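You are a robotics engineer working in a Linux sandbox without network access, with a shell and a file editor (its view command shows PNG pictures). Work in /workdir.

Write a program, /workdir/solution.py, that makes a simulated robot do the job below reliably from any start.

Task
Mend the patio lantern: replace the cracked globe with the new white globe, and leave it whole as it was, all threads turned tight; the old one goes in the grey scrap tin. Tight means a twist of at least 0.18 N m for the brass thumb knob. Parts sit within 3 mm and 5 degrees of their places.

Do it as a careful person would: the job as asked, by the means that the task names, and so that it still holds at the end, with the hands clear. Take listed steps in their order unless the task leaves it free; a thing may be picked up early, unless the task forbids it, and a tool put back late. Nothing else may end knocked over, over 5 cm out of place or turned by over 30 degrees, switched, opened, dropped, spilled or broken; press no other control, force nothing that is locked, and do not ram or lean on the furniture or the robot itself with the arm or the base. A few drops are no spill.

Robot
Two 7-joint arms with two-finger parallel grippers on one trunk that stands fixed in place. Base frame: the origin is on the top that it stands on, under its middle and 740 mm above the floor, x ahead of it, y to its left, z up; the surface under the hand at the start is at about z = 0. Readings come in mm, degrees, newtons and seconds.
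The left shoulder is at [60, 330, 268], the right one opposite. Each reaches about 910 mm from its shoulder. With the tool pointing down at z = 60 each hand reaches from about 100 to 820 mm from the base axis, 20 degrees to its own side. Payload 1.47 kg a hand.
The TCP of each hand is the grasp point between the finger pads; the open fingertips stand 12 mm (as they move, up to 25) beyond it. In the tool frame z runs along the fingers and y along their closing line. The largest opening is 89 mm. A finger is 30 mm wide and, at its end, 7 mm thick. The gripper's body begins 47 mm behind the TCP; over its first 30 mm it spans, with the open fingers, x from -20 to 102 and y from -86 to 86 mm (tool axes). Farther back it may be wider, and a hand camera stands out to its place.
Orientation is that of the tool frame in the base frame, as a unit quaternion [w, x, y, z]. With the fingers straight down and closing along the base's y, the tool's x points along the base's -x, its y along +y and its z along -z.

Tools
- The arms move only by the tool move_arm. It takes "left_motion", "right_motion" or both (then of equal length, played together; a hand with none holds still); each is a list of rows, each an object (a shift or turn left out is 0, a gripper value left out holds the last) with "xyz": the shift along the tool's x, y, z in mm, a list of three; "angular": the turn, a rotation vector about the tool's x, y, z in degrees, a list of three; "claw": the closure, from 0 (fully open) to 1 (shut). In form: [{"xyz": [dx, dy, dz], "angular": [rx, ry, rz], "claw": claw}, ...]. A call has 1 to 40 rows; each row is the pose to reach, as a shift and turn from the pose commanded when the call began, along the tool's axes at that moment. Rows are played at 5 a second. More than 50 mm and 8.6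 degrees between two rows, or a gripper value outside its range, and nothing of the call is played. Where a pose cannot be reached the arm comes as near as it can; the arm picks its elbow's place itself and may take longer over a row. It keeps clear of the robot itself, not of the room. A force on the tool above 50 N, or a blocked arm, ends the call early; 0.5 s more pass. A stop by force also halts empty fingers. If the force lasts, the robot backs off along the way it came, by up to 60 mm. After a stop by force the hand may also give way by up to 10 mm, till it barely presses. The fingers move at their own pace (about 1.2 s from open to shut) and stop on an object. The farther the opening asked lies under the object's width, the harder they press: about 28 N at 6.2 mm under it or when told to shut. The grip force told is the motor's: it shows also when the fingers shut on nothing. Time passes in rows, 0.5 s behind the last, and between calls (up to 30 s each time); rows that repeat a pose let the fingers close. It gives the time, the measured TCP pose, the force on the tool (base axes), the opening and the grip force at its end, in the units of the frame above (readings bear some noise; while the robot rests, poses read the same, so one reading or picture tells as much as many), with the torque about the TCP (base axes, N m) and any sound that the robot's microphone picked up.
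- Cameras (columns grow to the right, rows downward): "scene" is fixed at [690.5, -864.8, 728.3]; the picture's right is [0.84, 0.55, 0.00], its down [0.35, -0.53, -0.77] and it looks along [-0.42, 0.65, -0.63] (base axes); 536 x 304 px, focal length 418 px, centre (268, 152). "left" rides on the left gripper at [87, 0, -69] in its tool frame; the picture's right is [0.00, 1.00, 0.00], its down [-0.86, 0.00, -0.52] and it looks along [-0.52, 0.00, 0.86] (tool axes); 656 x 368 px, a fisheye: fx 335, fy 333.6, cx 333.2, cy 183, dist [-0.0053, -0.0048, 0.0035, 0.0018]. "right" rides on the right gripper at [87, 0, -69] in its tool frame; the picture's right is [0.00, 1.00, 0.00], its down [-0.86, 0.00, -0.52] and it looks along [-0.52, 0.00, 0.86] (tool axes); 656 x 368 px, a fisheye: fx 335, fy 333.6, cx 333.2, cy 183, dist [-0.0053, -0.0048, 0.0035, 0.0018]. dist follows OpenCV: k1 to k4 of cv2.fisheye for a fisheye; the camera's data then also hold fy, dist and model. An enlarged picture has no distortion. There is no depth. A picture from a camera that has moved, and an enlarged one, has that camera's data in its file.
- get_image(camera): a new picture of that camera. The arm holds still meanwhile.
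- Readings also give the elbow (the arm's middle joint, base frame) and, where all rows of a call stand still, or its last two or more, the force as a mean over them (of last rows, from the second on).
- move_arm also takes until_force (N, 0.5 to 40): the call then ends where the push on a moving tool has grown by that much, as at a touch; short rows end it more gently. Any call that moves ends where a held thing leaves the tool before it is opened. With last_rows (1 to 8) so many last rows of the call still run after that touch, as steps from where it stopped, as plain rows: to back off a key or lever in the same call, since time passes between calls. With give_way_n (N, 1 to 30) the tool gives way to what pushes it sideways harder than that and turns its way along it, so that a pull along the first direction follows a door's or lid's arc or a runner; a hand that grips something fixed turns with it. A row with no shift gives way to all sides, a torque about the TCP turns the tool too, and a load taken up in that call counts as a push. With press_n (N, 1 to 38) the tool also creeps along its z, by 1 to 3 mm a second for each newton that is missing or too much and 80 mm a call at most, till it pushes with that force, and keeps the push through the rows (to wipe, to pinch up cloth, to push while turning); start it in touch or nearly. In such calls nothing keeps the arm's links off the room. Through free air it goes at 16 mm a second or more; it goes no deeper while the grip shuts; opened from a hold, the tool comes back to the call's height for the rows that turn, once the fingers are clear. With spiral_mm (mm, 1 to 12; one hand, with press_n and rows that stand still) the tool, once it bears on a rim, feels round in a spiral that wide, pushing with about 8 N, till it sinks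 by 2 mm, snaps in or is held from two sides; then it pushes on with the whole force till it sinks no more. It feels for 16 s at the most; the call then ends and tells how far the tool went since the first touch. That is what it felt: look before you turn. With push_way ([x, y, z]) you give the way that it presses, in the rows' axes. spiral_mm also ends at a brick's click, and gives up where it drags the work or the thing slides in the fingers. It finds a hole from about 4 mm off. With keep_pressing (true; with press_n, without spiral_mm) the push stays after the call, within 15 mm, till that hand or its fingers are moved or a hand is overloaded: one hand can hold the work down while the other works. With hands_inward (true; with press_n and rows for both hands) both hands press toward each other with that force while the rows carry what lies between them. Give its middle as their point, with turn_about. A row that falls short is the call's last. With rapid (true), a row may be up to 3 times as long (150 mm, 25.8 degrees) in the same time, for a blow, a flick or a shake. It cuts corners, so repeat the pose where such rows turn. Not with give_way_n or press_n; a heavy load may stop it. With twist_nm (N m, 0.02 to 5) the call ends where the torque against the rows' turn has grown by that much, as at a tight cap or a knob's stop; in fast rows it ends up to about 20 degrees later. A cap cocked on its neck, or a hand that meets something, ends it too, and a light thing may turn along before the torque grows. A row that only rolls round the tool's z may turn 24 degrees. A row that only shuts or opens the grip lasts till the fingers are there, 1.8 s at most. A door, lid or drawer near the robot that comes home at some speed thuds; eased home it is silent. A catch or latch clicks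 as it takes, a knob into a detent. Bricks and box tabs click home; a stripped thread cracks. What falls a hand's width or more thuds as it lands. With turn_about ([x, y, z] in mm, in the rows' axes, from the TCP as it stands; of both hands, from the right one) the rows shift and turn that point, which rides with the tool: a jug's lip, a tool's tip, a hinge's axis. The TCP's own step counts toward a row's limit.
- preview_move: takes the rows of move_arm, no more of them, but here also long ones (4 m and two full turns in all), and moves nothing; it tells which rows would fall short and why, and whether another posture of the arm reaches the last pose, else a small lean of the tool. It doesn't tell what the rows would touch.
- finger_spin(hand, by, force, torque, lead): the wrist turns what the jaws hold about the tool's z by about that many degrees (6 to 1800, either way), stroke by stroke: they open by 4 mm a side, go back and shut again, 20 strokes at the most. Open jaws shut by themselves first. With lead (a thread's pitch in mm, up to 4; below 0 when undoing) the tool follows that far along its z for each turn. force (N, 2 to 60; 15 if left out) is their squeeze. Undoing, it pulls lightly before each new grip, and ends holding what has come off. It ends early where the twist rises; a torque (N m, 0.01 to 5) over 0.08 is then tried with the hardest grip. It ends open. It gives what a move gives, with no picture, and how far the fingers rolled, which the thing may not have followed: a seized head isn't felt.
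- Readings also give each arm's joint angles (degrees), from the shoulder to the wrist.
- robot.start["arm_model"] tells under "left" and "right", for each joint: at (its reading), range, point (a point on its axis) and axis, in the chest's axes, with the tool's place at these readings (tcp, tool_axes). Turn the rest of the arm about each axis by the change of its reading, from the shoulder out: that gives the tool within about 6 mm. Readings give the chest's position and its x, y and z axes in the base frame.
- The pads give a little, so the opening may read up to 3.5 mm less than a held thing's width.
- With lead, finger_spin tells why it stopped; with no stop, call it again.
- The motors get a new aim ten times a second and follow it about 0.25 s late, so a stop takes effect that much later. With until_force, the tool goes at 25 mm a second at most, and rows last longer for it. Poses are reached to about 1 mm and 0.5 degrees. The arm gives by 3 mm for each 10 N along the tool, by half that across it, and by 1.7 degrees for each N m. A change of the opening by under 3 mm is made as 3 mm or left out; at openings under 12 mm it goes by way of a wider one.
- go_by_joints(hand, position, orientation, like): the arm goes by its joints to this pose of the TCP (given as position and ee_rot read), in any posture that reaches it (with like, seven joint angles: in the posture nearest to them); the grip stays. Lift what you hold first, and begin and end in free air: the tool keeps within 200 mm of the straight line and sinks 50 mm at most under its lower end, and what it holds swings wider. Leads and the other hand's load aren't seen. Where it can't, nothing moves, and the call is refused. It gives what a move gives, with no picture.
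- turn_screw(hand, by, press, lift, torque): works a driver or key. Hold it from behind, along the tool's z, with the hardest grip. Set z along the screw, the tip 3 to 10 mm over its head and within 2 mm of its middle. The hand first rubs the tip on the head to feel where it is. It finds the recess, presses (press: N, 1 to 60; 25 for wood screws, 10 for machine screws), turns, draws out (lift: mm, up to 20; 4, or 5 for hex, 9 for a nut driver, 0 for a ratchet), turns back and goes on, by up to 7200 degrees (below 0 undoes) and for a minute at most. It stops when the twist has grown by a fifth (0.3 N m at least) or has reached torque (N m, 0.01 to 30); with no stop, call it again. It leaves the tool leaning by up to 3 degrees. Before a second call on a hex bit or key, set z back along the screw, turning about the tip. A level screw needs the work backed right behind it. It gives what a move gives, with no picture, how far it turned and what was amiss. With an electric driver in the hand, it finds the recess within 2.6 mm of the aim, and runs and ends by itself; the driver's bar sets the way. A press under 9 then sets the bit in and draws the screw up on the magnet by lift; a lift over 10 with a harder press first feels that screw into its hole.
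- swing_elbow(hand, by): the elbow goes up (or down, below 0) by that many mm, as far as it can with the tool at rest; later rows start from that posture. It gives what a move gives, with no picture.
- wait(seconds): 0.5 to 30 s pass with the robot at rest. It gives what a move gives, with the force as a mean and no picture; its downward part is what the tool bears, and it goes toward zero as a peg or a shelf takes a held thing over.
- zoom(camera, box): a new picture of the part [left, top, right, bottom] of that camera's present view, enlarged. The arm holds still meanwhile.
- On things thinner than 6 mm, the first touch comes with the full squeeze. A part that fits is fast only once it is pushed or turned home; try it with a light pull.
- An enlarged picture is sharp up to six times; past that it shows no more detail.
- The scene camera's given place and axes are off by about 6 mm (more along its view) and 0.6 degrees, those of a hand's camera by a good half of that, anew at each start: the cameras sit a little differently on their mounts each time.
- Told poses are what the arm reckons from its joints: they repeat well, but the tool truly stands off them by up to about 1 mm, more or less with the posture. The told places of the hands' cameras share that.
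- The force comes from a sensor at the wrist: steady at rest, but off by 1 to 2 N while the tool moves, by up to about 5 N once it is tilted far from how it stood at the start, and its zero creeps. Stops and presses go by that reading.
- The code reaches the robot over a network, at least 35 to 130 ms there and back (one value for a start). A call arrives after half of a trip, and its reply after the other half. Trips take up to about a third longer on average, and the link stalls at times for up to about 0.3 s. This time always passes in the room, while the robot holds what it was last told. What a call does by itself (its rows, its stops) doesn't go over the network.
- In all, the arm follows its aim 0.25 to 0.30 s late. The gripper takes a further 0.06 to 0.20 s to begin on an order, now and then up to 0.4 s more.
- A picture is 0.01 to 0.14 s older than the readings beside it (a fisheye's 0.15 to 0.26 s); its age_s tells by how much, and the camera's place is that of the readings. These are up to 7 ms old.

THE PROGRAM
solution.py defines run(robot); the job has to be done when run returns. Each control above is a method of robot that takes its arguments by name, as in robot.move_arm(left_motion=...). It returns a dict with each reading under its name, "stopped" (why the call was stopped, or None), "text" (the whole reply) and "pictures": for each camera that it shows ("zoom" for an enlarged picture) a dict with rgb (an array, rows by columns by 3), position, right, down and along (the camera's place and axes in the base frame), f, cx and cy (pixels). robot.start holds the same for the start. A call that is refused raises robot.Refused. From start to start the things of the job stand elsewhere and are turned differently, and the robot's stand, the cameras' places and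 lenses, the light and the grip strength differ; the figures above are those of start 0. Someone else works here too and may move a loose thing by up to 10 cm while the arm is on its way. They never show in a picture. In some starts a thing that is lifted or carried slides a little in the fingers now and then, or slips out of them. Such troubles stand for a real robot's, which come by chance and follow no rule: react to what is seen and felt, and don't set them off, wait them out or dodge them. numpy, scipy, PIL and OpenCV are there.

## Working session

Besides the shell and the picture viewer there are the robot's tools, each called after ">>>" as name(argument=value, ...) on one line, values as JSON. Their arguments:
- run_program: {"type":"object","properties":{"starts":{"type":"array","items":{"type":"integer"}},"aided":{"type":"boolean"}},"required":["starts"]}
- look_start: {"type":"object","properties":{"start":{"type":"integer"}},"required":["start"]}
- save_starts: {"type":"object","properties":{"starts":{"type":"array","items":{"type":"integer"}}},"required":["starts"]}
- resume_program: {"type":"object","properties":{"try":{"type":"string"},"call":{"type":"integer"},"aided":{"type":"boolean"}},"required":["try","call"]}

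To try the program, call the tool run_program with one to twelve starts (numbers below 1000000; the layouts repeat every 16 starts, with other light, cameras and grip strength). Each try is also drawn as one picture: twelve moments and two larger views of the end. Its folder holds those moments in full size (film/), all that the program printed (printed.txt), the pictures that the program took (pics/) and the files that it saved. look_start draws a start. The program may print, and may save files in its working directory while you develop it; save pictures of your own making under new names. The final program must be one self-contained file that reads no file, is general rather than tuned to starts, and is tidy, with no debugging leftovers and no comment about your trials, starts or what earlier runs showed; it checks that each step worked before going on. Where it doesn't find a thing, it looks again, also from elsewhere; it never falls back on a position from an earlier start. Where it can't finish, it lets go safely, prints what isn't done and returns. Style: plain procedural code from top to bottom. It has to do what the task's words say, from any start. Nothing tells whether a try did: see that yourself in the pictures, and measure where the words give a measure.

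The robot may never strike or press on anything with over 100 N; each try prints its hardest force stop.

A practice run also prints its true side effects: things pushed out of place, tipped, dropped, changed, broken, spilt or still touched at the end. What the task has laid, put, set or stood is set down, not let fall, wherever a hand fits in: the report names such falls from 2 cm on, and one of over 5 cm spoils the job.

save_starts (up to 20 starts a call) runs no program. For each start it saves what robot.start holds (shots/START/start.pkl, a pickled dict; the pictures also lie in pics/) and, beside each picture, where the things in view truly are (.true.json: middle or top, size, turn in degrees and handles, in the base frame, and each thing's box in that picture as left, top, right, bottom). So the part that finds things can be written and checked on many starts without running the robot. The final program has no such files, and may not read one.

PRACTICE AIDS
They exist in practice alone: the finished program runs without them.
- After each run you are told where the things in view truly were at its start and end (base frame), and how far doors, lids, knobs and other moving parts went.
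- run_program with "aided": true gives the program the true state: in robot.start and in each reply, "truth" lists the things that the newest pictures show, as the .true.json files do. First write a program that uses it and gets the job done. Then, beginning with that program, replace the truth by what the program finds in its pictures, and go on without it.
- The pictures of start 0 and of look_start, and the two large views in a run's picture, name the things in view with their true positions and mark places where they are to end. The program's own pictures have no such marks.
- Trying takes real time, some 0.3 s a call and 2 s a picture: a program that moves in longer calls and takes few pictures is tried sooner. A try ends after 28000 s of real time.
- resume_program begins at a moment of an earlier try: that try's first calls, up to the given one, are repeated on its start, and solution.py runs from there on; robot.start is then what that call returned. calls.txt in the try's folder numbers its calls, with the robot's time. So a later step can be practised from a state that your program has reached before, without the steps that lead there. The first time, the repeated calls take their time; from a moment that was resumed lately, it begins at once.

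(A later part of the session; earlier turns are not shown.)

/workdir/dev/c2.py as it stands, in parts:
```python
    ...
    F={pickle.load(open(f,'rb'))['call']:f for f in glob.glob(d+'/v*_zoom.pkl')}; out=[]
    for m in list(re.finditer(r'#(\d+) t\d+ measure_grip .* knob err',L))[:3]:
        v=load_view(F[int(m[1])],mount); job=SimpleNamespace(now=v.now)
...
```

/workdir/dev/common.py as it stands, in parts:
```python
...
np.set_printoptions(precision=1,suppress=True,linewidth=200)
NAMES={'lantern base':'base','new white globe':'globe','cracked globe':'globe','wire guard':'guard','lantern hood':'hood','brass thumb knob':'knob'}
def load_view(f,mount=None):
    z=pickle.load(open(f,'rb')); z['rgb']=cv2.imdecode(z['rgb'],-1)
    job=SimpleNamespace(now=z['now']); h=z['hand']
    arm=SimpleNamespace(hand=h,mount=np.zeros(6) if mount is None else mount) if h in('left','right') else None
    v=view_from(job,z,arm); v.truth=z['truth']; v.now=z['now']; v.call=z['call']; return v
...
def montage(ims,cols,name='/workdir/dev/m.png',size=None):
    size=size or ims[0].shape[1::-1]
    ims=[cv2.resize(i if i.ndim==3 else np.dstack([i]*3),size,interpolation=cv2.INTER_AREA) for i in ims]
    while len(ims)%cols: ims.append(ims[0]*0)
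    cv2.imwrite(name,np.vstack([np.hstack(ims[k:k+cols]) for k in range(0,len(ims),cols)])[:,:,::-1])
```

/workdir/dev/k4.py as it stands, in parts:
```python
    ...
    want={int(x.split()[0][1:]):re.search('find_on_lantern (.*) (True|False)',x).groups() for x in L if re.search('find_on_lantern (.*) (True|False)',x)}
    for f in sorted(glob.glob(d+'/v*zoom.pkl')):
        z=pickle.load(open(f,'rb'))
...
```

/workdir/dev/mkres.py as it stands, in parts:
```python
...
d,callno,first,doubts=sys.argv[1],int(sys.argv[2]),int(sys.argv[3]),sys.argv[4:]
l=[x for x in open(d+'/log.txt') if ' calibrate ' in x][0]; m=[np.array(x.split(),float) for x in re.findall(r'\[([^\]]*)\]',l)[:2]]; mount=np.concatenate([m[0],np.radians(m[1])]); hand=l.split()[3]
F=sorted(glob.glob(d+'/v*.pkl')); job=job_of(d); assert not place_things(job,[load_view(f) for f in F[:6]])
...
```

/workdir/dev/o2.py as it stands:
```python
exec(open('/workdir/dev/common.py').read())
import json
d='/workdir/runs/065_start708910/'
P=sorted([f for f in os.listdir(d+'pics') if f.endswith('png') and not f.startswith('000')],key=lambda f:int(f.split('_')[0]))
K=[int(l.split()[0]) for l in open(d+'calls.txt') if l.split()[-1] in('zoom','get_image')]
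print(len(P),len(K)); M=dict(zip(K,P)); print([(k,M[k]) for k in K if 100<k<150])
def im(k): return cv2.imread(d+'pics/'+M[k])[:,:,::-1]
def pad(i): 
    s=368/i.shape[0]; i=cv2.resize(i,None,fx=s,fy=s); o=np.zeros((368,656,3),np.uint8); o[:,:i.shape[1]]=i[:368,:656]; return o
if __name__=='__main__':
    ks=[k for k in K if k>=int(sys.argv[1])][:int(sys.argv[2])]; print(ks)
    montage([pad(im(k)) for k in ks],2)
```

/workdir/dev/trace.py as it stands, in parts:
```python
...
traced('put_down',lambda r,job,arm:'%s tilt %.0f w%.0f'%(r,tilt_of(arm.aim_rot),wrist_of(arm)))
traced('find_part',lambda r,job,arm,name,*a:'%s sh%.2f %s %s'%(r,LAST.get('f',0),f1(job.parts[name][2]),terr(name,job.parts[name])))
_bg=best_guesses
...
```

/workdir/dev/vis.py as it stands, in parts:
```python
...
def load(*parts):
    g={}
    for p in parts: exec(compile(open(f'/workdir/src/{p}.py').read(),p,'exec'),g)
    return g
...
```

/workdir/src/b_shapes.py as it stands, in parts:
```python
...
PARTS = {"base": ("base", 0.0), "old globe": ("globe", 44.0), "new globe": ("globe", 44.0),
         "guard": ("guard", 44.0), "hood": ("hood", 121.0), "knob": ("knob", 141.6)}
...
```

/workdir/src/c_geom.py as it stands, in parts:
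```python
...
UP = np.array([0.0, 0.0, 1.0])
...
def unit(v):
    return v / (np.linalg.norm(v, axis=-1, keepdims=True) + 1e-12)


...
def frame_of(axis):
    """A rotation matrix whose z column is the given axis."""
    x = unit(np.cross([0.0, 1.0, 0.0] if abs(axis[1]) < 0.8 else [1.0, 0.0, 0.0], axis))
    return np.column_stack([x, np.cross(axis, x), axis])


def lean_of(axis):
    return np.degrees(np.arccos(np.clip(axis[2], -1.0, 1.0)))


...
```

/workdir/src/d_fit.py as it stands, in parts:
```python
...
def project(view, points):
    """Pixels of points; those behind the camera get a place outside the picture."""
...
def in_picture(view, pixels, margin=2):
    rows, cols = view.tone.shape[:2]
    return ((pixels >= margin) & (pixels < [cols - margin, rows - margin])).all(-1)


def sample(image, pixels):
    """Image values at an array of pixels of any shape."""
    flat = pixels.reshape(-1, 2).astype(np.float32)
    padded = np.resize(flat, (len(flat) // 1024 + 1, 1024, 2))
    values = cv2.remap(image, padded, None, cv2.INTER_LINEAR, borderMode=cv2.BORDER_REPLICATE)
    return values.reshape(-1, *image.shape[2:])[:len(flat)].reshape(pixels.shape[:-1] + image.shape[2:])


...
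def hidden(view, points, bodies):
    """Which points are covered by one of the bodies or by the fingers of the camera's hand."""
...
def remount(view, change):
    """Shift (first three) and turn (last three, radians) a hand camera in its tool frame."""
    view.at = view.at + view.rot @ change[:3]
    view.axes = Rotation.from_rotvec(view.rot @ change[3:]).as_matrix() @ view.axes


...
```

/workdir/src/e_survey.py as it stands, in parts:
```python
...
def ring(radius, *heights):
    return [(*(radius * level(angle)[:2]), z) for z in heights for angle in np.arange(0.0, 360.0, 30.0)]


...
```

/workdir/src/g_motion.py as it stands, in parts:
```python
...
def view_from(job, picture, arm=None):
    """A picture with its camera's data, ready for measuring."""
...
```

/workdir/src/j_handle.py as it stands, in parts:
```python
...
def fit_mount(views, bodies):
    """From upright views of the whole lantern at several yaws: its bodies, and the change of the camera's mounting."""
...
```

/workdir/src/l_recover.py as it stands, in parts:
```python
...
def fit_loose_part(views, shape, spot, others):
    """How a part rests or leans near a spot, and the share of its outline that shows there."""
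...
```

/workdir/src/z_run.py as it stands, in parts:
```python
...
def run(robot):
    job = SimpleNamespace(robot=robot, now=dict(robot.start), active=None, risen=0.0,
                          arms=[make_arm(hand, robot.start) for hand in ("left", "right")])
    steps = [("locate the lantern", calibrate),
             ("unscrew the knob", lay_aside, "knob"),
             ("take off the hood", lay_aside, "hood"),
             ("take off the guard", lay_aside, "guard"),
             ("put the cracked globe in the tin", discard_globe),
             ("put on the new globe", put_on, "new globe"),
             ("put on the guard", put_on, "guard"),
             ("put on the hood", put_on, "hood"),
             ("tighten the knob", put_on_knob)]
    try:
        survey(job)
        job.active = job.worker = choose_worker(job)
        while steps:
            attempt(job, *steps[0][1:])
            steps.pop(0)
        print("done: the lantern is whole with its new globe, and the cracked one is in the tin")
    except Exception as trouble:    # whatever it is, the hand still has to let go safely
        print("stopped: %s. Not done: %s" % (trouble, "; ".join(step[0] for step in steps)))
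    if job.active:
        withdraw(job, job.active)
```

View /workdir/dev/m.png

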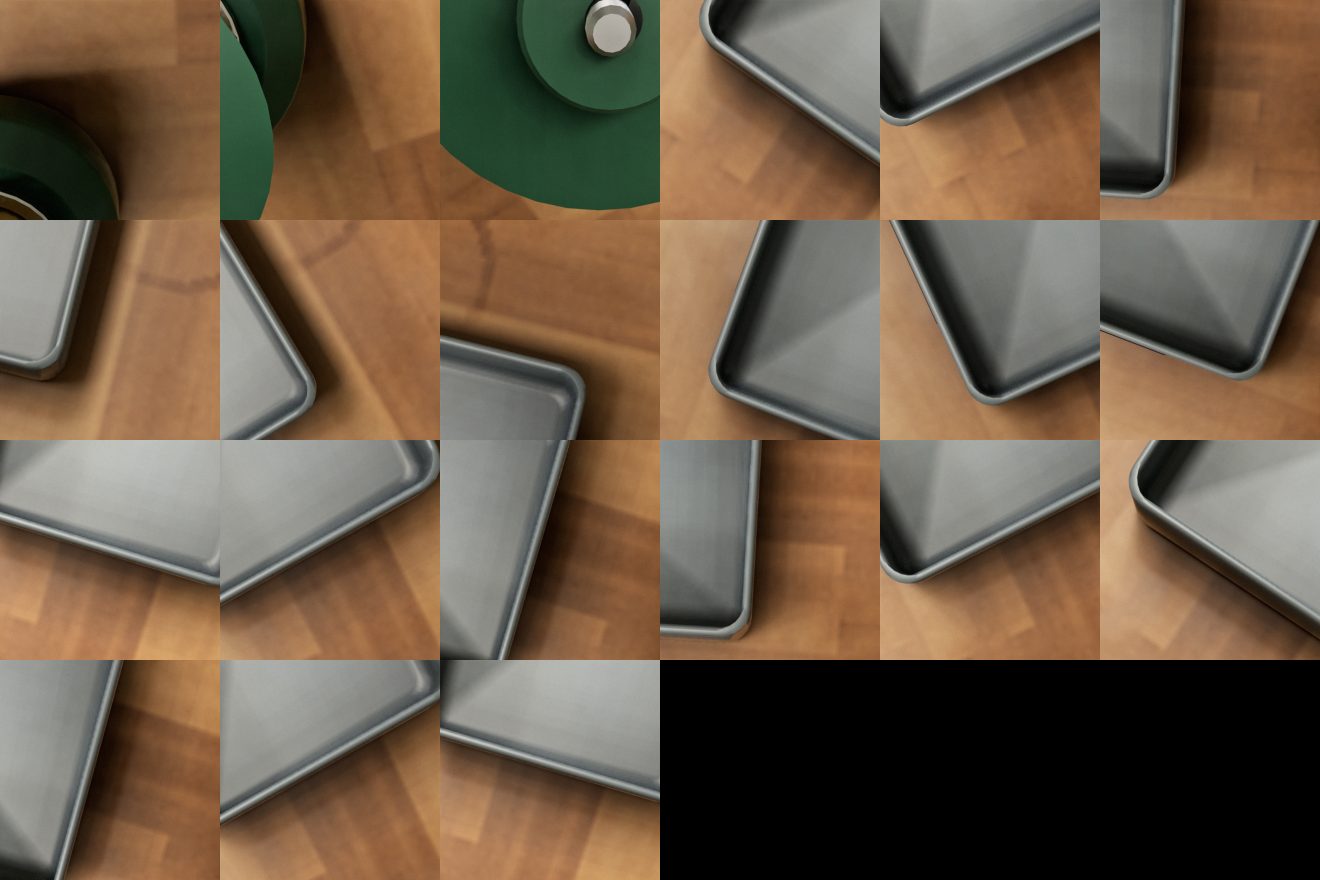

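```bash
cd /workdir; cat src/d_fit.py; grep -h "find_part True" runs/0[4-6]*/log.txt | awk '{print $5,$9,$10}' | sed 's/err.*//' | awk '{k=$2; v=substr($1,3); a[k]=a[k]" "v} END{for(k in a)print k,a[k]}' | cut -c1-1500
```

```text
# ---------------------------------------------------------------- fitting outlines to pictures
# A body is (shape, foot, axis): the name of its section, the middle of its foot and its axis.

REACHES = (2.5, 1.6, 1.0, 0.6, 0.45, 0.45)    # mm within which an edge is sought, round by round
WIDE_REACHES = (6.0, 5.0, 4.0, *REACHES)


def project(view, points):
    """Pixels of points; those behind the camera get a place outside the picture."""
    v = (points - view.at) @ view.axes
    if view.dist is None:
        scale = 1.0 / np.maximum(v[..., 2], 1e-3)
    else:
        r = np.hypot(v[..., 0], v[..., 1]) + 1e-9
        t = np.arctan2(r, v[..., 2])
        scale = t * np.polyval([*view.dist[::-1], 1.0], t * t) / r
    pixels = v[..., :2] * scale[..., None] * view.focal + view.centre
    return np.where(v[..., 2:] > 1.0, pixels, -1e4)


def in_picture(view, pixels, margin=2):
    rows, cols = view.tone.shape[:2]
    return ((pixels >= margin) & (pixels < [cols - margin, rows - margin])).all(-1)


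def sample(image, pixels):
    """Image values at an array of pixels of any shape."""
    flat = pixels.reshape(-1, 2).astype(np.float32)
    padded = np.resize(flat, (len(flat) // 1024 + 1, 1024, 2))
    values = cv2.remap(image, padded, None, cv2.INTER_LINEAR, borderMode=cv2.BORDER_REPLICATE)
    return values.reshape(-1, *image.shape[2:])[:len(flat)].reshape(pixels.shape[:-1] + image.shape[2:])


@lru_cache
def solid_of(shape):
    """The section as a raster with cells of a quarter millimetre."""
    raster = np.zeros((620, 210), np.uint8)
    for loop in SECTIONS[shape]:
        cv2.fillPoly(raster, [np.round(np.array(loop) * 4 + [0, 4]).astype(np.int32)], 1)
    return raster.astype(bool)


def hidden(view, points, bodies):
    """Which points are covered by one of the bodies or by the fingers of the camera's hand."""
    way = view.at - points
    rays = points[:, None] + unit(way)[:, None] * np.arange(1.0, 150.0, 1.0)[:, None]
    covered = np.zeros(len(points), bool)
    for shape, foot, axis in bodies:
        z = (rays - foot) @ axis
        r = np.sqrt(np.maximum(((rays - foot) ** 2).sum(-1) - z * z, 0.0))
        cells = np.clip(np.round(z * 4 + 4).astype(int), 0, 619), np.minimum(np.round(r * 4).astype(int), 209)
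        covered |= solid_of(shape)[cells].any(1)
    if view.hand:
        rays = (view.at - unit(way)[:, None] * np.arange(40.0, 145.0, 2.0)[:, None] - view.tcp) @ view.rot
        back, out = tip_reach(view.opening) + 2 - rays[..., 2], abs(rays[..., 1]) - view.opening / 2
        inside = (back > 0) & (abs(rays[..., 0]) < 18) & (out > -1.5) & (out < 10 + 0.6 * back)
        covered |= (inside & (np.arange(40.0, 145.0, 2.0) < np.linalg.norm(way, axis=1)[:, None])).any(1)
    return covered


def outline(view, body, others=(), spacing=2.5):
    """Points and tangents, in the body's own frame, of the edges that the view should show."""
    shape, foot, axis = body
    frame = frame_of(axis)
    eye = (view.at - foot) @ frame
    points, tangents, normals = [], [], []
    for loop in map(np.array, SECTIONS[shape]):
        sides = np.roll(loop, -1, 0) - loop
        outward = unit(sides[:, ::-1] * [1.0, -1.0])
        for k, (r, z) in enumerate(loop):
            nr, nz = unit(outward[k] + outward[k - 1])
            if r > 0 and (r, z) not in SMOOTH.get(shape, ()):
                out = level(np.linspace(0, 360, int(2 * np.pi * r / spacing) + 12, endpoint=False))
                points.append(out * r + [0, 0, z])
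                tangents.append(np.cross([0, 0, 1.0], out))
                normals.append(out * nr + [0, 0, nz])
            nr, nz = outward[k]
            count = int(np.hypot(*sides[k]) / spacing)
            cosine = (nr * r + nz * z - nz * eye[2]) / (nr * np.hypot(*eye[:2]) + 1e-9)
            if nr > 0.5 and count and abs(cosine) < 1:
                rz = loop[k] + np.outer((np.arange(count) + 0.5) / count, sides[k])
                for sign in (-1, 1):
                    out = level(heading(eye) + sign * np.degrees(np.arccos(cosine)))
                    points.append(np.outer(rz[:, 0], out) + np.outer(rz[:, 1], [0, 0, 1]))
                    tangents.append(np.tile(unit(out * sides[k, 0] + [0, 0, sides[k, 1]]), (count, 1)))
                    normals.append(np.tile(out * nr + [0, 0, nz], (count, 1)))
    points, tangents, normals = map(np.vstack, (points, tangents, normals))
    keep = ~hidden(view, foot + (points + 0.5 * normals) @ frame.T, [body, *others])
    return points[keep], tangents[keep]


def edge_normals(view, points, tangents):
    """Pixels of edge points and the edges' normals in the picture."""
    pixels = project(view, points)
    along = unit(project(view, points + 0.2 * tangents) - pixels)
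    return pixels, along[..., ::-1] * [1.0, -1.0]


def nearest_edges(view, pixels, normals, reach):
    """Offset along each normal to the clearest edge within reach pixels, and its contrast."""
    steps = np.arange(-np.ceil(reach) - 1, np.ceil(reach) + 1.1, 0.5)
    across = pixels[:, None] + normals[:, None] * steps[:, None]
    along = normals[:, None, ::-1] * [1.5, -1.5]
    tones = sum(sample(view.tone, across + k * along) for k in (-1, 0, 1)) / 3
    contrast = np.linalg.norm(tones[:, 2:] - tones[:, :-2], axis=-1)
    before, peak, after = contrast[:, :-2], contrast[:, 1:-1], contrast[:, 2:]
    steps = steps[2:-2]
    merit = np.where((peak >= before) & (peak >= after), np.sqrt(peak) * np.exp(-(steps / reach) ** 2), 0.0)
    best = np.arange(len(pixels)), merit.argmax(1)
    shift = 0.25 * (after[best] - before[best]) / (2 * peak[best] - before[best] - after[best] + 1e-9)
    found = (merit[best] > 0) & in_picture(view, pixels, 4)
    return steps[best[1]] + np.clip(shift, -0.25, 0.25), np.where(found, peak[best], 0.0)


def pixel_scale(view, point):
    """Pixels per millimetre at a point."""
    return view.focal[0] / np.linalg.norm(point - view.at)


def remount(view, change):
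    """Shift (first three) and turn (last three, radians) a hand camera in its tool frame."""
    view.at = view.at + view.rot @ change[:3]
    view.axes = Rotation.from_rotvec(view.rot @ change[3:]).as_matrix() @ view.axes


def fit_bodies(views, bodies, slack, others=(), mount_slack=None, reaches=REACHES):
    """Move the bodies till their outlines lie on the pictures' edges.

    slack is how far each may plausibly be off: (sideways mm, upward mm, lean degrees).
    With mount_slack (mm, degrees) the camera's place on the hand is fitted too.
    Returns the bodies, the share of each outline that has an edge, and the camera's change.
    """
    bodies = list(bodies)
    spread = [[s[0], s[0], s[1], np.radians(s[2]), np.radians(s[2])] for s in slack]
    mm, degrees = mount_slack or (1e-6, 1e-6)
    prior = 1.0 / np.concatenate([*spread, [mm] * 3, [np.radians(degrees)] * 3]) ** 2
    total = np.zeros(len(prior))
    for round_, reach in enumerate(reaches):
        if round_ in (0, 2, 5) and round_ < len(reaches) - 1:
            edges = [[outline(v, b, [*others, *(o for o in bodies if o is not b)], 1.5) for b in bodies] for v in views]
        normal, pull = np.diag(prior), -prior * total
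        hits, seen = np.zeros(len(bodies)), np.zeros(len(bodies))
        for view, view_edges in zip(views, edges):
            for k, ((_, foot, axis), (local, tangents)) in enumerate(zip(bodies, view_edges)):
                frame = frame_of(axis)
                points = foot + local @ frame.T
                pixels, normals = edge_normals(view, points, tangents @ frame.T)
                inside = in_picture(view, pixels, 4)
                if inside.sum() < 5:
                    continue
                points, pixels, normals = points[inside], pixels[inside], normals[inside]
                scale = pixel_scale(view, points.mean(0))
                window = max(reach * scale, 1.5)
                offset, contrast = nearest_edges(view, pixels, normals, window)
                nudged = project(view, points + 0.1 * np.eye(3)[:, None])
                slope = 10 * ((nudged - pixels) * normals).sum(-1).T
                jacobian = np.zeros((len(points), len(prior)))
                jacobian[:, 5 * k:5 * k + 3] = slope
                jacobian[:, 5 * k + 3:5 * k + 5] = np.cross(points - foot, slope) @ frame[:, :2]
                if mount_slack:
                    jacobian[:, -6:] = -np.hstack([slope @ view.rot, np.cross(points - view.at, slope) @ view.rot])
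                weight = np.minimum(contrast / CLEAR_EDGE, 1.0) ** 2 / (1 + (2 * offset / window) ** 2) ** 2
                weight = weight / (0.5 * window) ** 2
                normal += jacobian.T @ (jacobian * weight[:, None])
                pull += jacobian.T @ (offset * weight)
                hits[k] += ((contrast > 0.4 * CLEAR_EDGE) & (abs(offset) < max(0.4 * scale, 1.0))).sum()
                seen[k] += len(points)
        step = np.linalg.solve(normal, pull)
        total += step
        for k, (shape, foot, axis) in enumerate(bodies):
            lean = frame_of(axis)[:, :2] @ step[5 * k + 3:5 * k + 5]
            bodies[k] = shape, foot + step[5 * k:5 * k + 3], unit(axis + np.cross(lean, axis))
        if mount_slack:
            for view in views:
                remount(view, step[-6:])
    return bodies, hits / np.maximum(seen, 30), total[-6:]


def world_edges(view, body, others):
    """Points and tangents of a body's edges in the base frame. The tin's axis is its long way."""
    shape, foot, axis = body
    if shape != "tin":
        points, tangents = outline(view, body, others, 4.0)
        return foot + points @ frame_of(axis).T, tangents @ frame_of(axis).T
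    ways = [(axis * TIN[0], np.cross(UP, axis) * TIN[1]), (np.cross(UP, axis) * TIN[1], axis * TIN[0])]
    edges = [(foot + UP * TIN[2] + s * out + f * along, unit(along))
             for along, out in ways for s in (-1, 1) for f in np.linspace(-0.8, 0.8, 25)]
    points, tangents = map(np.array, zip(*edges))
    keep = ~hidden(view, points, others)
    return points[keep], tangents[keep]


def edge_map(view, blur):
    """Strength and direction of the picture's edges, spread over blur pixels."""
    gx, gy = (cv2.Sobel(view.tone, -1, *order, scale=0.125) for order in ((1, 0), (0, 1)))
    spread = cv2.GaussianBlur(np.dstack([(gx * gx - gy * gy).sum(-1), (2 * gx * gy).sum(-1)]), (0, 0), blur)
    return spread * np.float32(np.sqrt(1 + 2 * blur ** 2))


def search(views, bodies, radius, step, others=(), allowed=None):
    """The level shift that lays the bodies' outlines best on edges, and its score from 0 to 1."""
    span = np.arange(-radius, radius + 0.1, step)
    shifts = np.stack(np.meshgrid(span, span, [0.0]), -1).reshape(-1, 3)
    shifts = shifts[np.linalg.norm(shifts, axis=1) <= radius]
    total, seen, whole = np.zeros(len(shifts)), np.zeros(len(shifts)), 0
    for view in views:
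        edges = [world_edges(view, body, [*others, *(o for o in bodies if o is not body)]) for body in bodies]
        points, tangents = map(np.vstack, zip(*edges))
        if len(points) == 0:
            continue
        nx, ny = edge_normals(view, points, tangents)[1].T
        pixels = project(view, points + shifts[:, None])
        found = sample(edge_map(view, max(0.4 * step * pixel_scale(view, points.mean(0)), 0.6)), pixels)
        across = np.sqrt(np.maximum(found[..., 0] * (nx * nx - ny * ny) + found[..., 1] * 2 * nx * ny, 0.0))
        inside = in_picture(view, pixels, 6)
        total += (np.tanh(across / CLEAR_EDGE) * inside).sum(1)
        seen += inside.sum(1)
        whole += len(points)
    score = total / np.maximum(seen, 0.6 * whole + 1) * (allowed(shifts) if allowed else 1.0)
    return shifts[score.argmax()], float(score.max())


def shifted(bodies, shift):
    return [(shape, foot + shift, axis) for shape, foot, axis in bodies]


def best_guesses(views, bodies, radius, step, others, allowed=None):
    """The bodies, each shifted to where it matches the views best, with their scores; the best comes first."""
    found = [(search(views, [body], radius, step, others, allowed), body) for body in bodies]
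    return sorted(((score, shifted([body], shift)[0]) for (shift, score), body in found), key=lambda guess: -guess[0])


def best_free_fit(views, guesses, others):
    """Fit rough guesses of a body, free to move and lean. Gives the best share of its outline, and that body."""
    fits = []
    for body in guesses:
        for _ in range(2):
            (body,), (share,), _ = fit_bodies(views, [body], [(4.0, 4.0, 6.0)], others, reaches=WIDE_REACHES)
            fits.append((share, body))
    return max(fits, key=lambda fit: fit[0])
guard  0.82 0.62 0.75 0.89 0.62 0.69 0.70 0.71 0.64 0.94 0.64 0.92
new  0.86 0.90 0.81 0.85 0.91 0.92 0.87 0.89 0.78 1.04 1.05 0.82 0.91 1.01 0.92 0.73 0.95 0.94
old  1.05
knob  0.98 0.87 0.90 0.74 0.70 0.78 0.80 0.98 0.90 0.86 0.91 0.95 0.87 0.87 0.81 0.81 0.86 0.85 0.93 0.92 0.84 0.83 0.76 0.91 0.83 0.91 0.87 0.82 0.90 0.85 0.79 0.82 0.83 1.00 0.98 1.00 0.92 1.01 0.98 1.01 0.88 0.85 0.83 0.94 0.86 0.92 0.85 0.88 0.77 0.84 0.99 0.88 0.88 0.90 0.95
hood  0.93 0.89 0.59 0.99 0.77 0.87 1.01 0.77 1.00 0.82 0.90 0.84 0.97
```

```bash
cd /workdir; cat > dev/o4.py <<'EOF'
import sys; sys.argv=sys.argv[:1]; __name__='x'
exec(open('/workdir/dev/o2.py').read())
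from multiprocessing import Pool
CAM=np.array([87.,0,-69]); AX=unit(np.array([[0,1,0],[-.86,0,-.52],[-.52,0,.86]])).T
def vw(k,mount=np.zeros(6),opening=89.):
    p=json.load(open(d+'pics/'+M[k][:-3]+'json')); p['rgb']=im(k); v=view_from(None,p)
    v.rot=Rotation.from_matrix(v.axes@AX.T).as_matrix(); v.tcp=v.at-v.rot@CAM; v.hand='left'; v.opening=opening; remount(v,mount); return v
Z=[k for k in K if 'zoom' in M[k]]
L=np.array([536.,217,0]); names=['base','old globe','guard','hood','knob']
bodies,mount=fit_mount([vw(k) for k in Z[:3]],[(PARTS[n][0],L+UP*PARTS[n][1],UP) for n in names]); print(bodies[0],mount)
others=[(PARTS[n][0],np.array([535.5,216.,PARTS[n][1]]),UP) for n in names[:4]]+[('globe',np.array([402.,-103,0]),UP)]
def spot_of(v):
    r,c=v.rgb.shape[:2]; ray=v.axes@np.append((np.array([c,r])/2-v.centre)/v.focal,1); return (v.at+ray*(10-v.at[2])/ray[2])*[1,1,0]
groups=[]
for k in Z:
    if k<146: continue
    s=spot_of(vw(k,mount))
    if groups and len(groups[-1][1])<3 and np.linalg.norm(groups[-1][0]-s)<20: groups[-1][1].append(k)
    else: groups.append((s,[k]))
def work(g):
    s,ks=g; sh,b=fit_loose_part([vw(k,mount) for k in ks],'knob',s,others); return ks,sh,b
if 1:
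    with Pool(os.cpu_count()) as P_: R=P_.map(work,groups)
    pickle.dump((R,mount,others),open('/workdir/dev/o4.pkl','wb'))
    print(len(R)); print(sorted([round(r[1],2) for r in R]))
    for ks,sh,b in R:
        if sh>.52: print(ks,'%.2f'%sh,b[1],lean_of(b[2]).round())
EOF
nproc; time python3 dev/o4.py
```

```text
2
601 601
[(113, '138_zoom.png'), (126, '153_zoom.png'), (142, '171_left.png'), (144, '173_left.png'), (146, '176_left.png'), (148, '178_zoom.png')]
('base', array([537.3, 217.2,  -0.2]), array([0., 0., 1.])) [-1.1  3.6 -1.5 -0.   0.   0. ]Traceback (most recent call last):
  File "/workdir/dev/o4.py", line 23, in <module>
    with Pool(os.cpu_count()) as P_: R=P_.map(work,groups)
                                       ~~~~~~^^^^^^^^^^^^^
    return self._map_async(func, iterable, mapstar, chunksize).get()
           ~~~~~~~~~~~~~~~~~~~~~~~~~~~~~~~~~~~~~~~~~~~~~~~~~~~~~~~^^
    raise self._value
    put(task)
    ~~~^^^^^^
    self._send_bytes(_ForkingPickler.dumps(obj))
                     ~~~~~~~~~~~~~~~~~~~~~^^^^^
    cls(buf, protocol).dump(obj)
    ~~~~~~~~~~~~~~~~~~~~~~~^^^^^
_pickle.PicklingError: Can't pickle <function work at 0x7f7f370a1f80>: import of module 'x' failed

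real	0m16.572s
user	0m13.549s
sys	0m1.305s
```

```bash
cd /workdir; sed -i "s/^from multiprocessing import Pool/from multiprocessing import Pool; __name__='__main__'/" dev/o4.py; time OMP_NUM_THREADS=1 python3 dev/o4.py
```

```text
601 601
[(113, '138_zoom.png'), (126, '153_zoom.png'), (142, '171_left.png'), (144, '173_left.png'), (146, '176_left.png'), (148, '178_zoom.png')]
('base', array([537.3, 217.2,  -0.2]), array([0., 0., 1.])) [-1.1  3.6 -1.5 -0.   0.   0. ]
144
[np.float64(0.08), np.float64(0.08), np.float64(0.08), np.float64(0.08), np.float64(0.08), np.float64(0.08), np.float64(0.08), np.float64(0.08), np.float64(0.08), np.float64(0.08), np.float64(0.08), np.float64(0.08), np.float64(0.08), np.float64(0.08), np.float64(0.09), np.float64(0.09), np.float64(0.09), np.float64(0.09), np.float64(0.09), np.float64(0.09), np.float64(0.1), np.float64(0.1), np.float64(0.1), np.float64(0.1), np.float64(0.1), np.float64(0.11), np.float64(0.12), np.float64(0.13), np.float64(0.14), np.float64(0.14), np.float64(0.15), np.float64(0.15), np.float64(0.15), np.float64(0.16), np.float64(0.16), np.float64(0.17), np.float64(0.19), np.float64(0.19), np.float64(0.2), np.float64(0.2), np.float64(0.2), np.float64(0.2), np.float64(0.2), np.float64(0.21), np.float64(0.21), np.float64(0.22), np.float64(0.22), np.float64(0.22), np.float64(0.22), np.float64(0.22), np.float64(0.24), np.float64(0.26), np.float64(0.27), np.float64(0.27), np.float64(0.27), np.float64(0.28), np.float64(0.28), np.float64(0.28), np.float64(0.29), np.float64(0.29), np.float64(0.29), np.float64(0.3), np.float64(0.3), np.float64(0.3), np.float64(0.3), np.float64(0.3), np.float64(0.33), np.float64(0.34), np.float64(0.35), np.float64(0.35), np.float64(0.36), np.float64(0.36), np.float64(0.37), np.float64(0.37), np.float64(0.38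), np.float64(0.39), np.float64(0.39), np.float64(0.39), np.float64(0.39), np.float64(0.42), np.float64(0.42), np.float64(0.43), np.float64(0.44), np.float64(0.45), np.float64(0.45), np.float64(0.45), np.float64(0.46), np.float64(0.46), np.float64(0.46), np.float64(0.47), np.float64(0.47), np.float64(0.47), np.float64(0.47), np.float64(0.48), np.float64(0.48), np.float64(0.48), np.float64(0.49), np.float64(0.51), np.float64(0.51), np.float64(0.52), np.float64(0.52), np.float64(0.52), np.float64(0.54), np.float64(0.56), np.float64(0.56), np.float64(0.57), np.float64(0.57), np.float64(0.57), np.float64(0.57), np.float64(0.58), np.float64(0.58), np.float64(0.58), np.float64(0.58), np.float64(0.59), np.float64(0.6), np.float64(0.6), np.float64(0.61), np.float64(0.63), np.float64(0.63), np.float64(0.63), np.float64(0.65), np.float64(0.65), np.float64(0.65), np.float64(0.66), np.float64(0.72), np.float64(0.72), np.float64(0.74), np.float64(0.75), np.float64(0.77), np.float64(0.77), np.float64(0.77), np.float64(0.8), np.float64(0.8), np.float64(0.81), np.float64(0.81), np.float64(0.82), np.float64(0.82), np.float64(0.82), np.float64(0.83), np.float64(0.84), np.float64(0.85), np.float64(0.87), np.float64(0.94), np.float64(0.99)]
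[148, 150, 152] 0.94 [505.3 216.8  12.9] 98.0
[154, 156, 158] 0.81 [547.  169.7   5.2] 74.0
[160, 162, 164] 0.61 [499.4 192.5   0. ] 0.0
[172, 174, 176] 0.77 [552.  182.3  15.7] 163.0
[178, 180, 182] 0.82 [533.8 180.7   8.8] 170.0
[184, 186, 188] 0.82 [564.9 231.2  -1.9] 13.0
[196, 198, 200] 0.77 [520.6 242.6  13. ] 110.0
[208, 210, 212] 0.84 [534.  250.6  19. ] 180.0
[305, 307, 309] 0.81 [523.9 162.7  13.3] 86.0
[311, 313, 315] 0.60 [554.8 182.7  18.3] 166.0
[338, 340, 342] 0.65 [515.4 168.1  13.5] 87.0
[350, 352, 354] 0.72 [526.2 180.5  19. ] 180.0
[368, 370, 372] 0.83 [571.8 213.6   0.1] 0.0
[374, 376, 378] 0.63 [570.6 223.6  -2.4] 14.0
[392, 394, 396] 0.56 [521.8 254.2  21.4] 168.0
[416, 418, 420] 0.82 [510.4 242.1  18.1] 170.0
[422, 424, 426] 0.59 [530.2 265.4   0.7] 76.0
[462, 464, 466] 0.58 [ 390.5 -105.5   -0. ] 0.0
[488, 490, 492] 0.57 [719.3  -7.2  13.4] 87.0
[515, 517, 520] 0.52 [720.4  -3.9  13.4] 88.0
[568, 570, 572] 0.57 [549.3 189.9  17.5] 102.0
[574, 576, 578] 0.80 [531.4 168.2  13.4] 85.0
[580, 582, 584] 0.74 [567.7 205.3  -5.3] 9.0
[616, 618, 620] 0.66 [757.7 -84.7  13.3] 86.0
[655, 657, 659] 0.57 [759.7  18.9  13.4] 89.0
[736, 738, 740] 0.87 [545.  183.6   3.6] 21.0
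[742, 744, 746] 0.72 [572.6 210.9  15.5] 171.0
[748, 750, 752] 0.77 [584.5 214.6  13.4] 86.0
[792, 794, 797] 0.63 [722.7 -21.6  13.4] 88.0
[857, 859, 861] 0.65 [724.1 -36.   13.4] 88.0
[892, 894, 897] 0.54 [749.1  14.9  16.1] 8.0
[941, 943, 945] 0.65 [558.8 193.8  -1.2] 12.0
[947, 949, 951] 0.80 [536.4 180.5  -0. ] 0.0
[953, 955, 957] 0.58 [725.2   0.3  13.3] 86.0
[1082, 1084, 1086] 0.75 [530.8 168.3  13.4] 86.0
[1094, 1096, 1098] 0.63 [515.4 181.   19. ] 180.0
[1100, 1102, 1104] 0.85 [528.9 181.4  19. ] 180.0
[1106, 1108, 1110] 0.99 [501.4 207.   -0. ] 0.0
[1120, 1122, 1124] 0.60 [ 405.8 -112.1    0.6] 28.0
[1126, 1128, 1130] 0.58 [ 403.4 -110.6   -6.1] 13.0
[1132, 1134, 1136] 0.58 [ 391.  -103.6   -0.1] 0.0
[1150, 1152, 1154] 0.56 [ 401.7 -116.3   16.4] 165.0
[1156, 1158, 1160] 0.57 [ 390.7 -103.    18.7] 171.0
real	7m59.657s
user	13m55.672s
sys	1m15.574s
```

```bash
cd /workdir; cat src/e_survey.py src/c_geom.py; cat dev/wrap.py; grep -l "find_part True.*knob" runs/0[3-6]*/log.txt | wc -l; du -sh runs; df -h /workdir | tail -1
```

```text
# ---------------------------------------------------------------- finding things in wide views
# Space is free wherever any view sees wood through it; a thing is a known shape that fills the rest.

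CELL = 6.0
GRID = np.stack(np.meshgrid(np.arange(-400, 1200, CELL), np.arange(-900, 900, CELL), indexing="ij"), -1)
HEIGHTS = (0, 20, 45, 65, 125, 180, 240)


def colour_layers(view):
    """Pictures, from 0 to 1, of what is wood, green, brighter than wood, and not black."""
    light = view.tone.mean(-1)
    warmth = (view.tone[..., 0] - view.tone[..., 1]) / np.interp(light, [4.5, 5.25], [0.36, 0.2])
    _, patches, facts, _ = cv2.connectedComponentsWithStats((warmth > 0.55).astype(np.uint8))
    wood = (patches > 0) & (facts[patches, cv2.CC_STAT_AREA] > 800)
    bright = (light - np.median(light[wood] if wood.any() else light)) / 0.4
    wood = cv2.blur(cv2.erode(wood.astype(np.float32), np.ones((3, 3))), (3, 3))
    layers = np.clip(np.dstack([wood, -warmth / 0.4, bright, (light - 3.2) / 0.3]), 0.0, 1.0).astype(np.float32)
    return layers * layers[..., 3:]


def carve(views):
    """For each height, maps of what is free, solid, green and bright."""
    layers = [colour_layers(view) for view in views]
    maps = {name: {} for name in ("free", "solid", "green", "bright")}
    for z in HEIGHTS:
        points = np.dstack([GRID, np.full(GRID.shape[:2], z)])
        pixels = [project(view, points) for view in views]
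        seen = np.array([sample(layer, p) * in_picture(view, p, 6)[..., None]
                         for view, layer, p in zip(views, layers, pixels)])
        count = seen[..., 3].sum(0)
        maps["free"][z] = seen[..., 0].max(0)
        maps["solid"][z] = (1.0 - maps["free"][z]) * np.minimum(count / 2, 1.0)
        maps["green"][z], maps["bright"][z] = (seen[..., k].sum(0) / np.maximum(count, 2.0) for k in (1, 2))
    return maps


def ring(radius, *heights):
    return [(*(radius * level(angle)[:2]), z) for z in heights for angle in np.arange(0.0, 360.0, 30.0)]


def border(x, y, *heights):
    """Points along the sides of a rectangle."""
    along = np.linspace(-1, 1, 7)
    sides = [(f * x, s * y) for f in along for s in (-1, 1)] + [(s * x, f * y) for f in along[1:-1] for s in (-1, 1)]
    return [(*point, z) for z in heights for point in sides]


def on_board(xs, ahead, *heights):
    """Points on the leaflet's leaning board, or that far in front of it."""
    return [(x, -96 + z * 0.577 - ahead, z) for z in heights for x in xs]


# For each thing: the turns to try, the least score, and cues (map, points, power).
TEMPLATES = {
    "lantern": ([0], 0.2, [
        ("green", ring(30, 125) + ring(32, 20), 1),
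        ("solid", ring(32, 20, 125), 2),
        ("free", ring(64, 20, 125), 2)]),
    "new globe": ([0], 0.1, [
        ("solid", ring(12, 20, 45, 65), 2),
        ("free", ring(40, 20, 45, 65) + ring(52, 0) + ring(8, 125), 5),
        ("bright", ring(18, 65), 0.5)]),
    "tin": (range(0, 180, 5), 0.4, [
        ("solid", border(62, 47, 20) + border(30, 20, 0), 4),
        ("free", border(82, 67, 20) + border(30, 20, 125), 2)]),
    "leaflet": (range(0, 360, 3), 0.15, [
        ("solid", on_board(range(-200, 201, 50), -6, 0, 65, 125, 180, 240) + border(195, 80, 0), 4),
        ("free", border(224, 110, 0) + on_board((-226, 226), 0, 20, 65, 125, 180, 240)
         + on_board(range(-200, 201, 50), 16, 0, 20, 240) + on_board((-226, 226), -120, 0), 2),
        ("green", on_board((105, 165), 0, 45, 65), 0.3)]),
}


def match(maps, name, allowed):
    """The best place and turn of a thing among the allowed cells, or None."""
    yaws, least, cues = TEMPLATES[name]
    pad = 48
    padded = {kind: {z: np.pad(layer, pad) for z, layer in maps[kind].items()} for kind, _, _ in cues}
    rows, cols = allowed.shape
    best, found = least, None
    for yaw in yaws:
        score = allowed.astype(np.float32)
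        for kind, points, power in cues:
            cells = np.round((np.array(points) @ turn([0, 0, yaw]).T)[:, :2] / CELL).astype(int) + pad
            total = sum(padded[kind][point[2]][i:i + rows, j:j + cols] for point, (i, j) in zip(points, cells))
            score *= (total / len(points)) ** power
        if score.max() > best:
            best = score.max()
            peak = GRID[np.unravel_index(score.argmax(), score.shape)]
            weight = np.maximum(score - 0.8 * best, 0) * (apart(GRID, peak) < 20)
            found = np.append((GRID * weight[..., None]).sum((0, 1)) / weight.sum(), 0.0), float(yaw), float(best)
    return found

# ---------------------------------------------------------------- geometry

UP = np.array([0.0, 0.0, 1.0])


def turn(vector):
    """Rotation matrix of a rotation vector in degrees."""
    return Rotation.from_rotvec(np.asarray(vector, float), degrees=True).as_matrix()


def from_quat(q):
    return Rotation.from_quat([q[1], q[2], q[3], q[0]]).as_matrix()


def to_quat(rot):
    x, y, z, w = Rotation.from_matrix(rot).as_quat()
    return [float(w), float(x), float(y), float(z)]


def unit(v):
    return v / (np.linalg.norm(v, axis=-1, keepdims=True) + 1e-12)


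def apart(a, b):
    """The distance between points, seen from above."""
    return np.linalg.norm(a[..., :2] - b[..., :2], axis=-1)


def wrap(angle):
    return (angle + 180.0) % 360.0 - 180.0


def heading(v):
    return np.degrees(np.arctan2(v[..., 1], v[..., 0]))


def level(angle):
    """Horizontal unit vector(s) with that heading."""
    a = np.radians(angle)
    return np.stack([np.cos(a), np.sin(a), 0.0 * a], -1)


def frame_of(axis):
    """A rotation matrix whose z column is the given axis."""
    x = unit(np.cross([0.0, 1.0, 0.0] if abs(axis[1]) < 0.8 else [1.0, 0.0, 0.0], axis))
    return np.column_stack([x, np.cross(axis, x), axis])


def lean_of(axis):
    return np.degrees(np.arccos(np.clip(axis[2], -1.0, 1.0)))


def leaning(way, lean):
    """The rotation that tips what stands upright toward a heading."""
    return turn([0, 0, way]) @ turn([0, lean, 0])


def tip_reach(opening):
    """How far the fingertips stand beyond the TCP."""
    return float(np.interp(opening, [0, 13, 27, 45, 58, 71, 89], [24.1, 24.9, 24.8, 23.3, 21.4, 18.2, 12]))


def tip_drop(rot, opening):
    """How far under the TCP the lowest corner of the fingertips lies."""
    return 15 * abs(rot[..., 2, 0]) + (opening / 2 + 7) * abs(rot[..., 2, 1]) - tip_reach(opening) * rot[..., 2, 2]


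def tool_down(yaw, tilt=0.0):
    """Tool(s) pointing down with the camera toward the heading yaw; tilt swings the fingers that way."""
    yaw, tilt = np.broadcast_arrays(yaw, tilt)
    out, cos, sin = level(yaw), np.cos(np.radians(tilt))[..., None], np.sin(np.radians(tilt))[..., None]
    return np.stack([out * cos + UP * sin, np.cross(-UP, out), out * sin - UP * cos], -1)


def yaw_of(rot):
    return heading(np.cross(UP, rot[..., 1]))


def tilt_of(rot):
    return np.degrees(np.arctan2(rot[..., 2, 0], -rot[..., 2, 2]))

# ---- dev harness
import sys, pickle, traceback
np.set_printoptions(precision=1, suppress=True, linewidth=200)
TRUTH = {}
class Wrap:
    def __init__(s, robot):
        s.r = robot; s.Refused = robot.Refused; s.start = robot.start; s.n = 0; s.k = 0; s.last = {}; s.log = []; s.said = set(); s.see(robot.start)
    def see(s, r):
        t = r.get('truth')
        if t:
            for x in (t['things'] if isinstance(t, dict) else t): TRUTH[x['name']] = x
        s.last.update({a: b for a, b in r.items() if a not in ('pictures', 'truth')})
    def __getattr__(s, n):
        f = getattr(s.r, n)
        def g(**k):
            r = f(**k); s.k += 1
            s.see(r)
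            if n != 'preview_move':
                s.log.append(dict(call=n, args=k, r={a: b for a, b in r.items() if a != 'pictures'}))
                ex = [l[:170] for l in r['text'].split('\n') if not l.startswith(('left_', 'right_', 'chest', 't:', 'head', 'stops so far', 'picture')) and 'joints allow' not in l and 'as was asked' not in l and 'torque grew' not in l and n != 'swing_elbow' and not (l.startswith('hardest') and l in s.said)]; s.said |= set(ex)
                if ex and n not in ('zoom', 'get_image'): print('   !!', s.k, r.get('t'), ex)
            for cam, p in (r.get('pictures') or {}).items():
                h = k.get('camera'); z = dict(p); z['truth'] = dict(TRUTH); z['hand'] = h; z['call'] = s.k
                z['rgb'] = cv2.imencode('.png', p['rgb'])[1]
                z['now'] = {a: b for a, b in s.last.items() if a != 'text'}
                pickle.dump(z, open('v%03d_%s.pkl' % (s.n, cam), 'wb')); s.n += 1
            return r
        return g
_run = run
def run(robot):
    sys.stdout = open('log.txt', 'w', buffering=1)
    w = Wrap(robot)
    pickle.dump({a: b for a, b in robot.start.items()}, open('start.pkl', 'wb'))
    try: _run(w)
    except Exception as e: print('CRASH', repr(e), [(f.name, f.lineno) for f in traceback.extract_tb(e.__traceback__) if f.name != 'g'][-4:])
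    finally: pickle.dump(w.log, open('calls.pkl', 'wb')); sys.stdout.flush()
25
13G	runs
/dev/vda        252G   15G   67G  18% /
```

```bash
cd /workdir; cat > dev/o5.py <<'EOF'
import sys; sys.argv=sys.argv[:1]; __name__='x'
src=open('/workdir/dev/o4.py').read(); exec(src[:src.index('Z=[k')].replace("__name__='__main__'","pass"))
import re
R,mount,others=pickle.load(open('/workdir/dev/o4.pkl','rb'))
cases=[]
for ks,sh,b in R:
    if sh>.45: cases.append((0,'%s sh%.2f'%(ks[0],sh),[vw(k,mount) for k in ks],b,others))
for f in sorted(glob.glob('/workdir/runs/0[3-6]*/log.txt')):
    dd=os.path.dirname(f); L=open(f).read().split('\n'); hits=[l for l in L if 'find_part True' in l and ' knob err' in l]
    if not hits: continue
    cal=[x for x in L if ' calibrate ' in x and 'RAISED' not in x]
    if cal: m=[np.array(x.split(),float) for x in re.findall(r'\[([^\]]*)\]',cal[0])[:2]]; mt=np.concatenate([m[0],np.radians(m[1])])
    else: continue
    V=[(pickle.load(open(g,'rb'))['call'],g) for g in sorted(glob.glob(dd+'/v*zoom.pkl'))]
    for l in hits:
        n=int(l.split()[0][1:]); vs=[load_view(g,mt) for c,g in V if c<=n][-3:] if 0 else [load_view(g,mt) for c,g in [x for x in V if n-14<x[0]<=n][-3:]]
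        ax,err=[np.array(x.split(),float) for x in re.findall(r'\[([^\]]*)\]',l)[:2]]; ax=unit(ax); T=vs[-1].truth
        c=np.array(T['brass thumb knob']['centre'])+err; B=np.array(T['lantern base']['centre'])*[1,1,0]
        oth=[('base',B,UP)]+([('hood',B+UP*121,UP)] if 'lantern hood' in T and T['lantern hood']['centre'][2]>100 else [])
        cases.append((int(np.linalg.norm(err)<6),'%s #%d %s'%(dd[14:],n,l.split()[4]),vs,('knob',c-ax*9.5,ax),oth))
pickle.dump([(t,n,[SimpleNamespace(**{k:v for k,v in vars(x).items() if k not in('truth','now')}) for x in vs],b,o) for t,n,vs,b,o in cases],open('/workdir/dev/o5.pkl','wb'))
print(len(cases),sum(c[0] for c in cases))
EOF
python3 dev/o5.py; cat > dev/o6.py <<'EOF'
exec(open('/workdir/dev/common.py').read())
C=pickle.load(open('/workdir/dev/o5.pkl','rb'))
def tones(views,body,others):
    shape,foot,axis=body; pts=foot+np.array(ring(10,4,9,14)+ring(5,4,9,14))@frame_of(axis).T
    out=[]
    for v in views:
        px=project(v,pts); ok=in_picture(v,px)&~hidden(v,pts,others); out.append(sample(v.tone,px)[ok])
    return np.vstack(out)
ims=[]
for t,n,vs,b,o in C:
    T=tones(vs,b,o); W=np.median(np.vstack([v.tone[::8,::8].reshape(-1,3) for v in vs]),0)
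    if len(T): print(t,n,len(T),'gb %.2f rg %.2f L %.2f sd %.2f | pic gb %.2f rg %.2f'%(np.median(T[:,1]-T[:,2]),np.median(T[:,0]-T[:,1]),np.median(T.mean(1)),T.mean(1).std(),W[1]-W[2],W[0]-W[1]))
    else: print(t,n,0)
    if t: ims.append(vs[len(ims)%len(vs)].rgb)
montage(ims[::2][:36],9,size=(146,146))
EOF
python3 dev/o6.py
```

```text
bash: 15593 Killed                     python3 dev/o5.py
Traceback (most recent call last):
  File "/workdir/dev/o6.py", line 2, in <module>
    C=pickle.load(open('/workdir/dev/o5.pkl','rb'))
EOFError: Ran out of input
```

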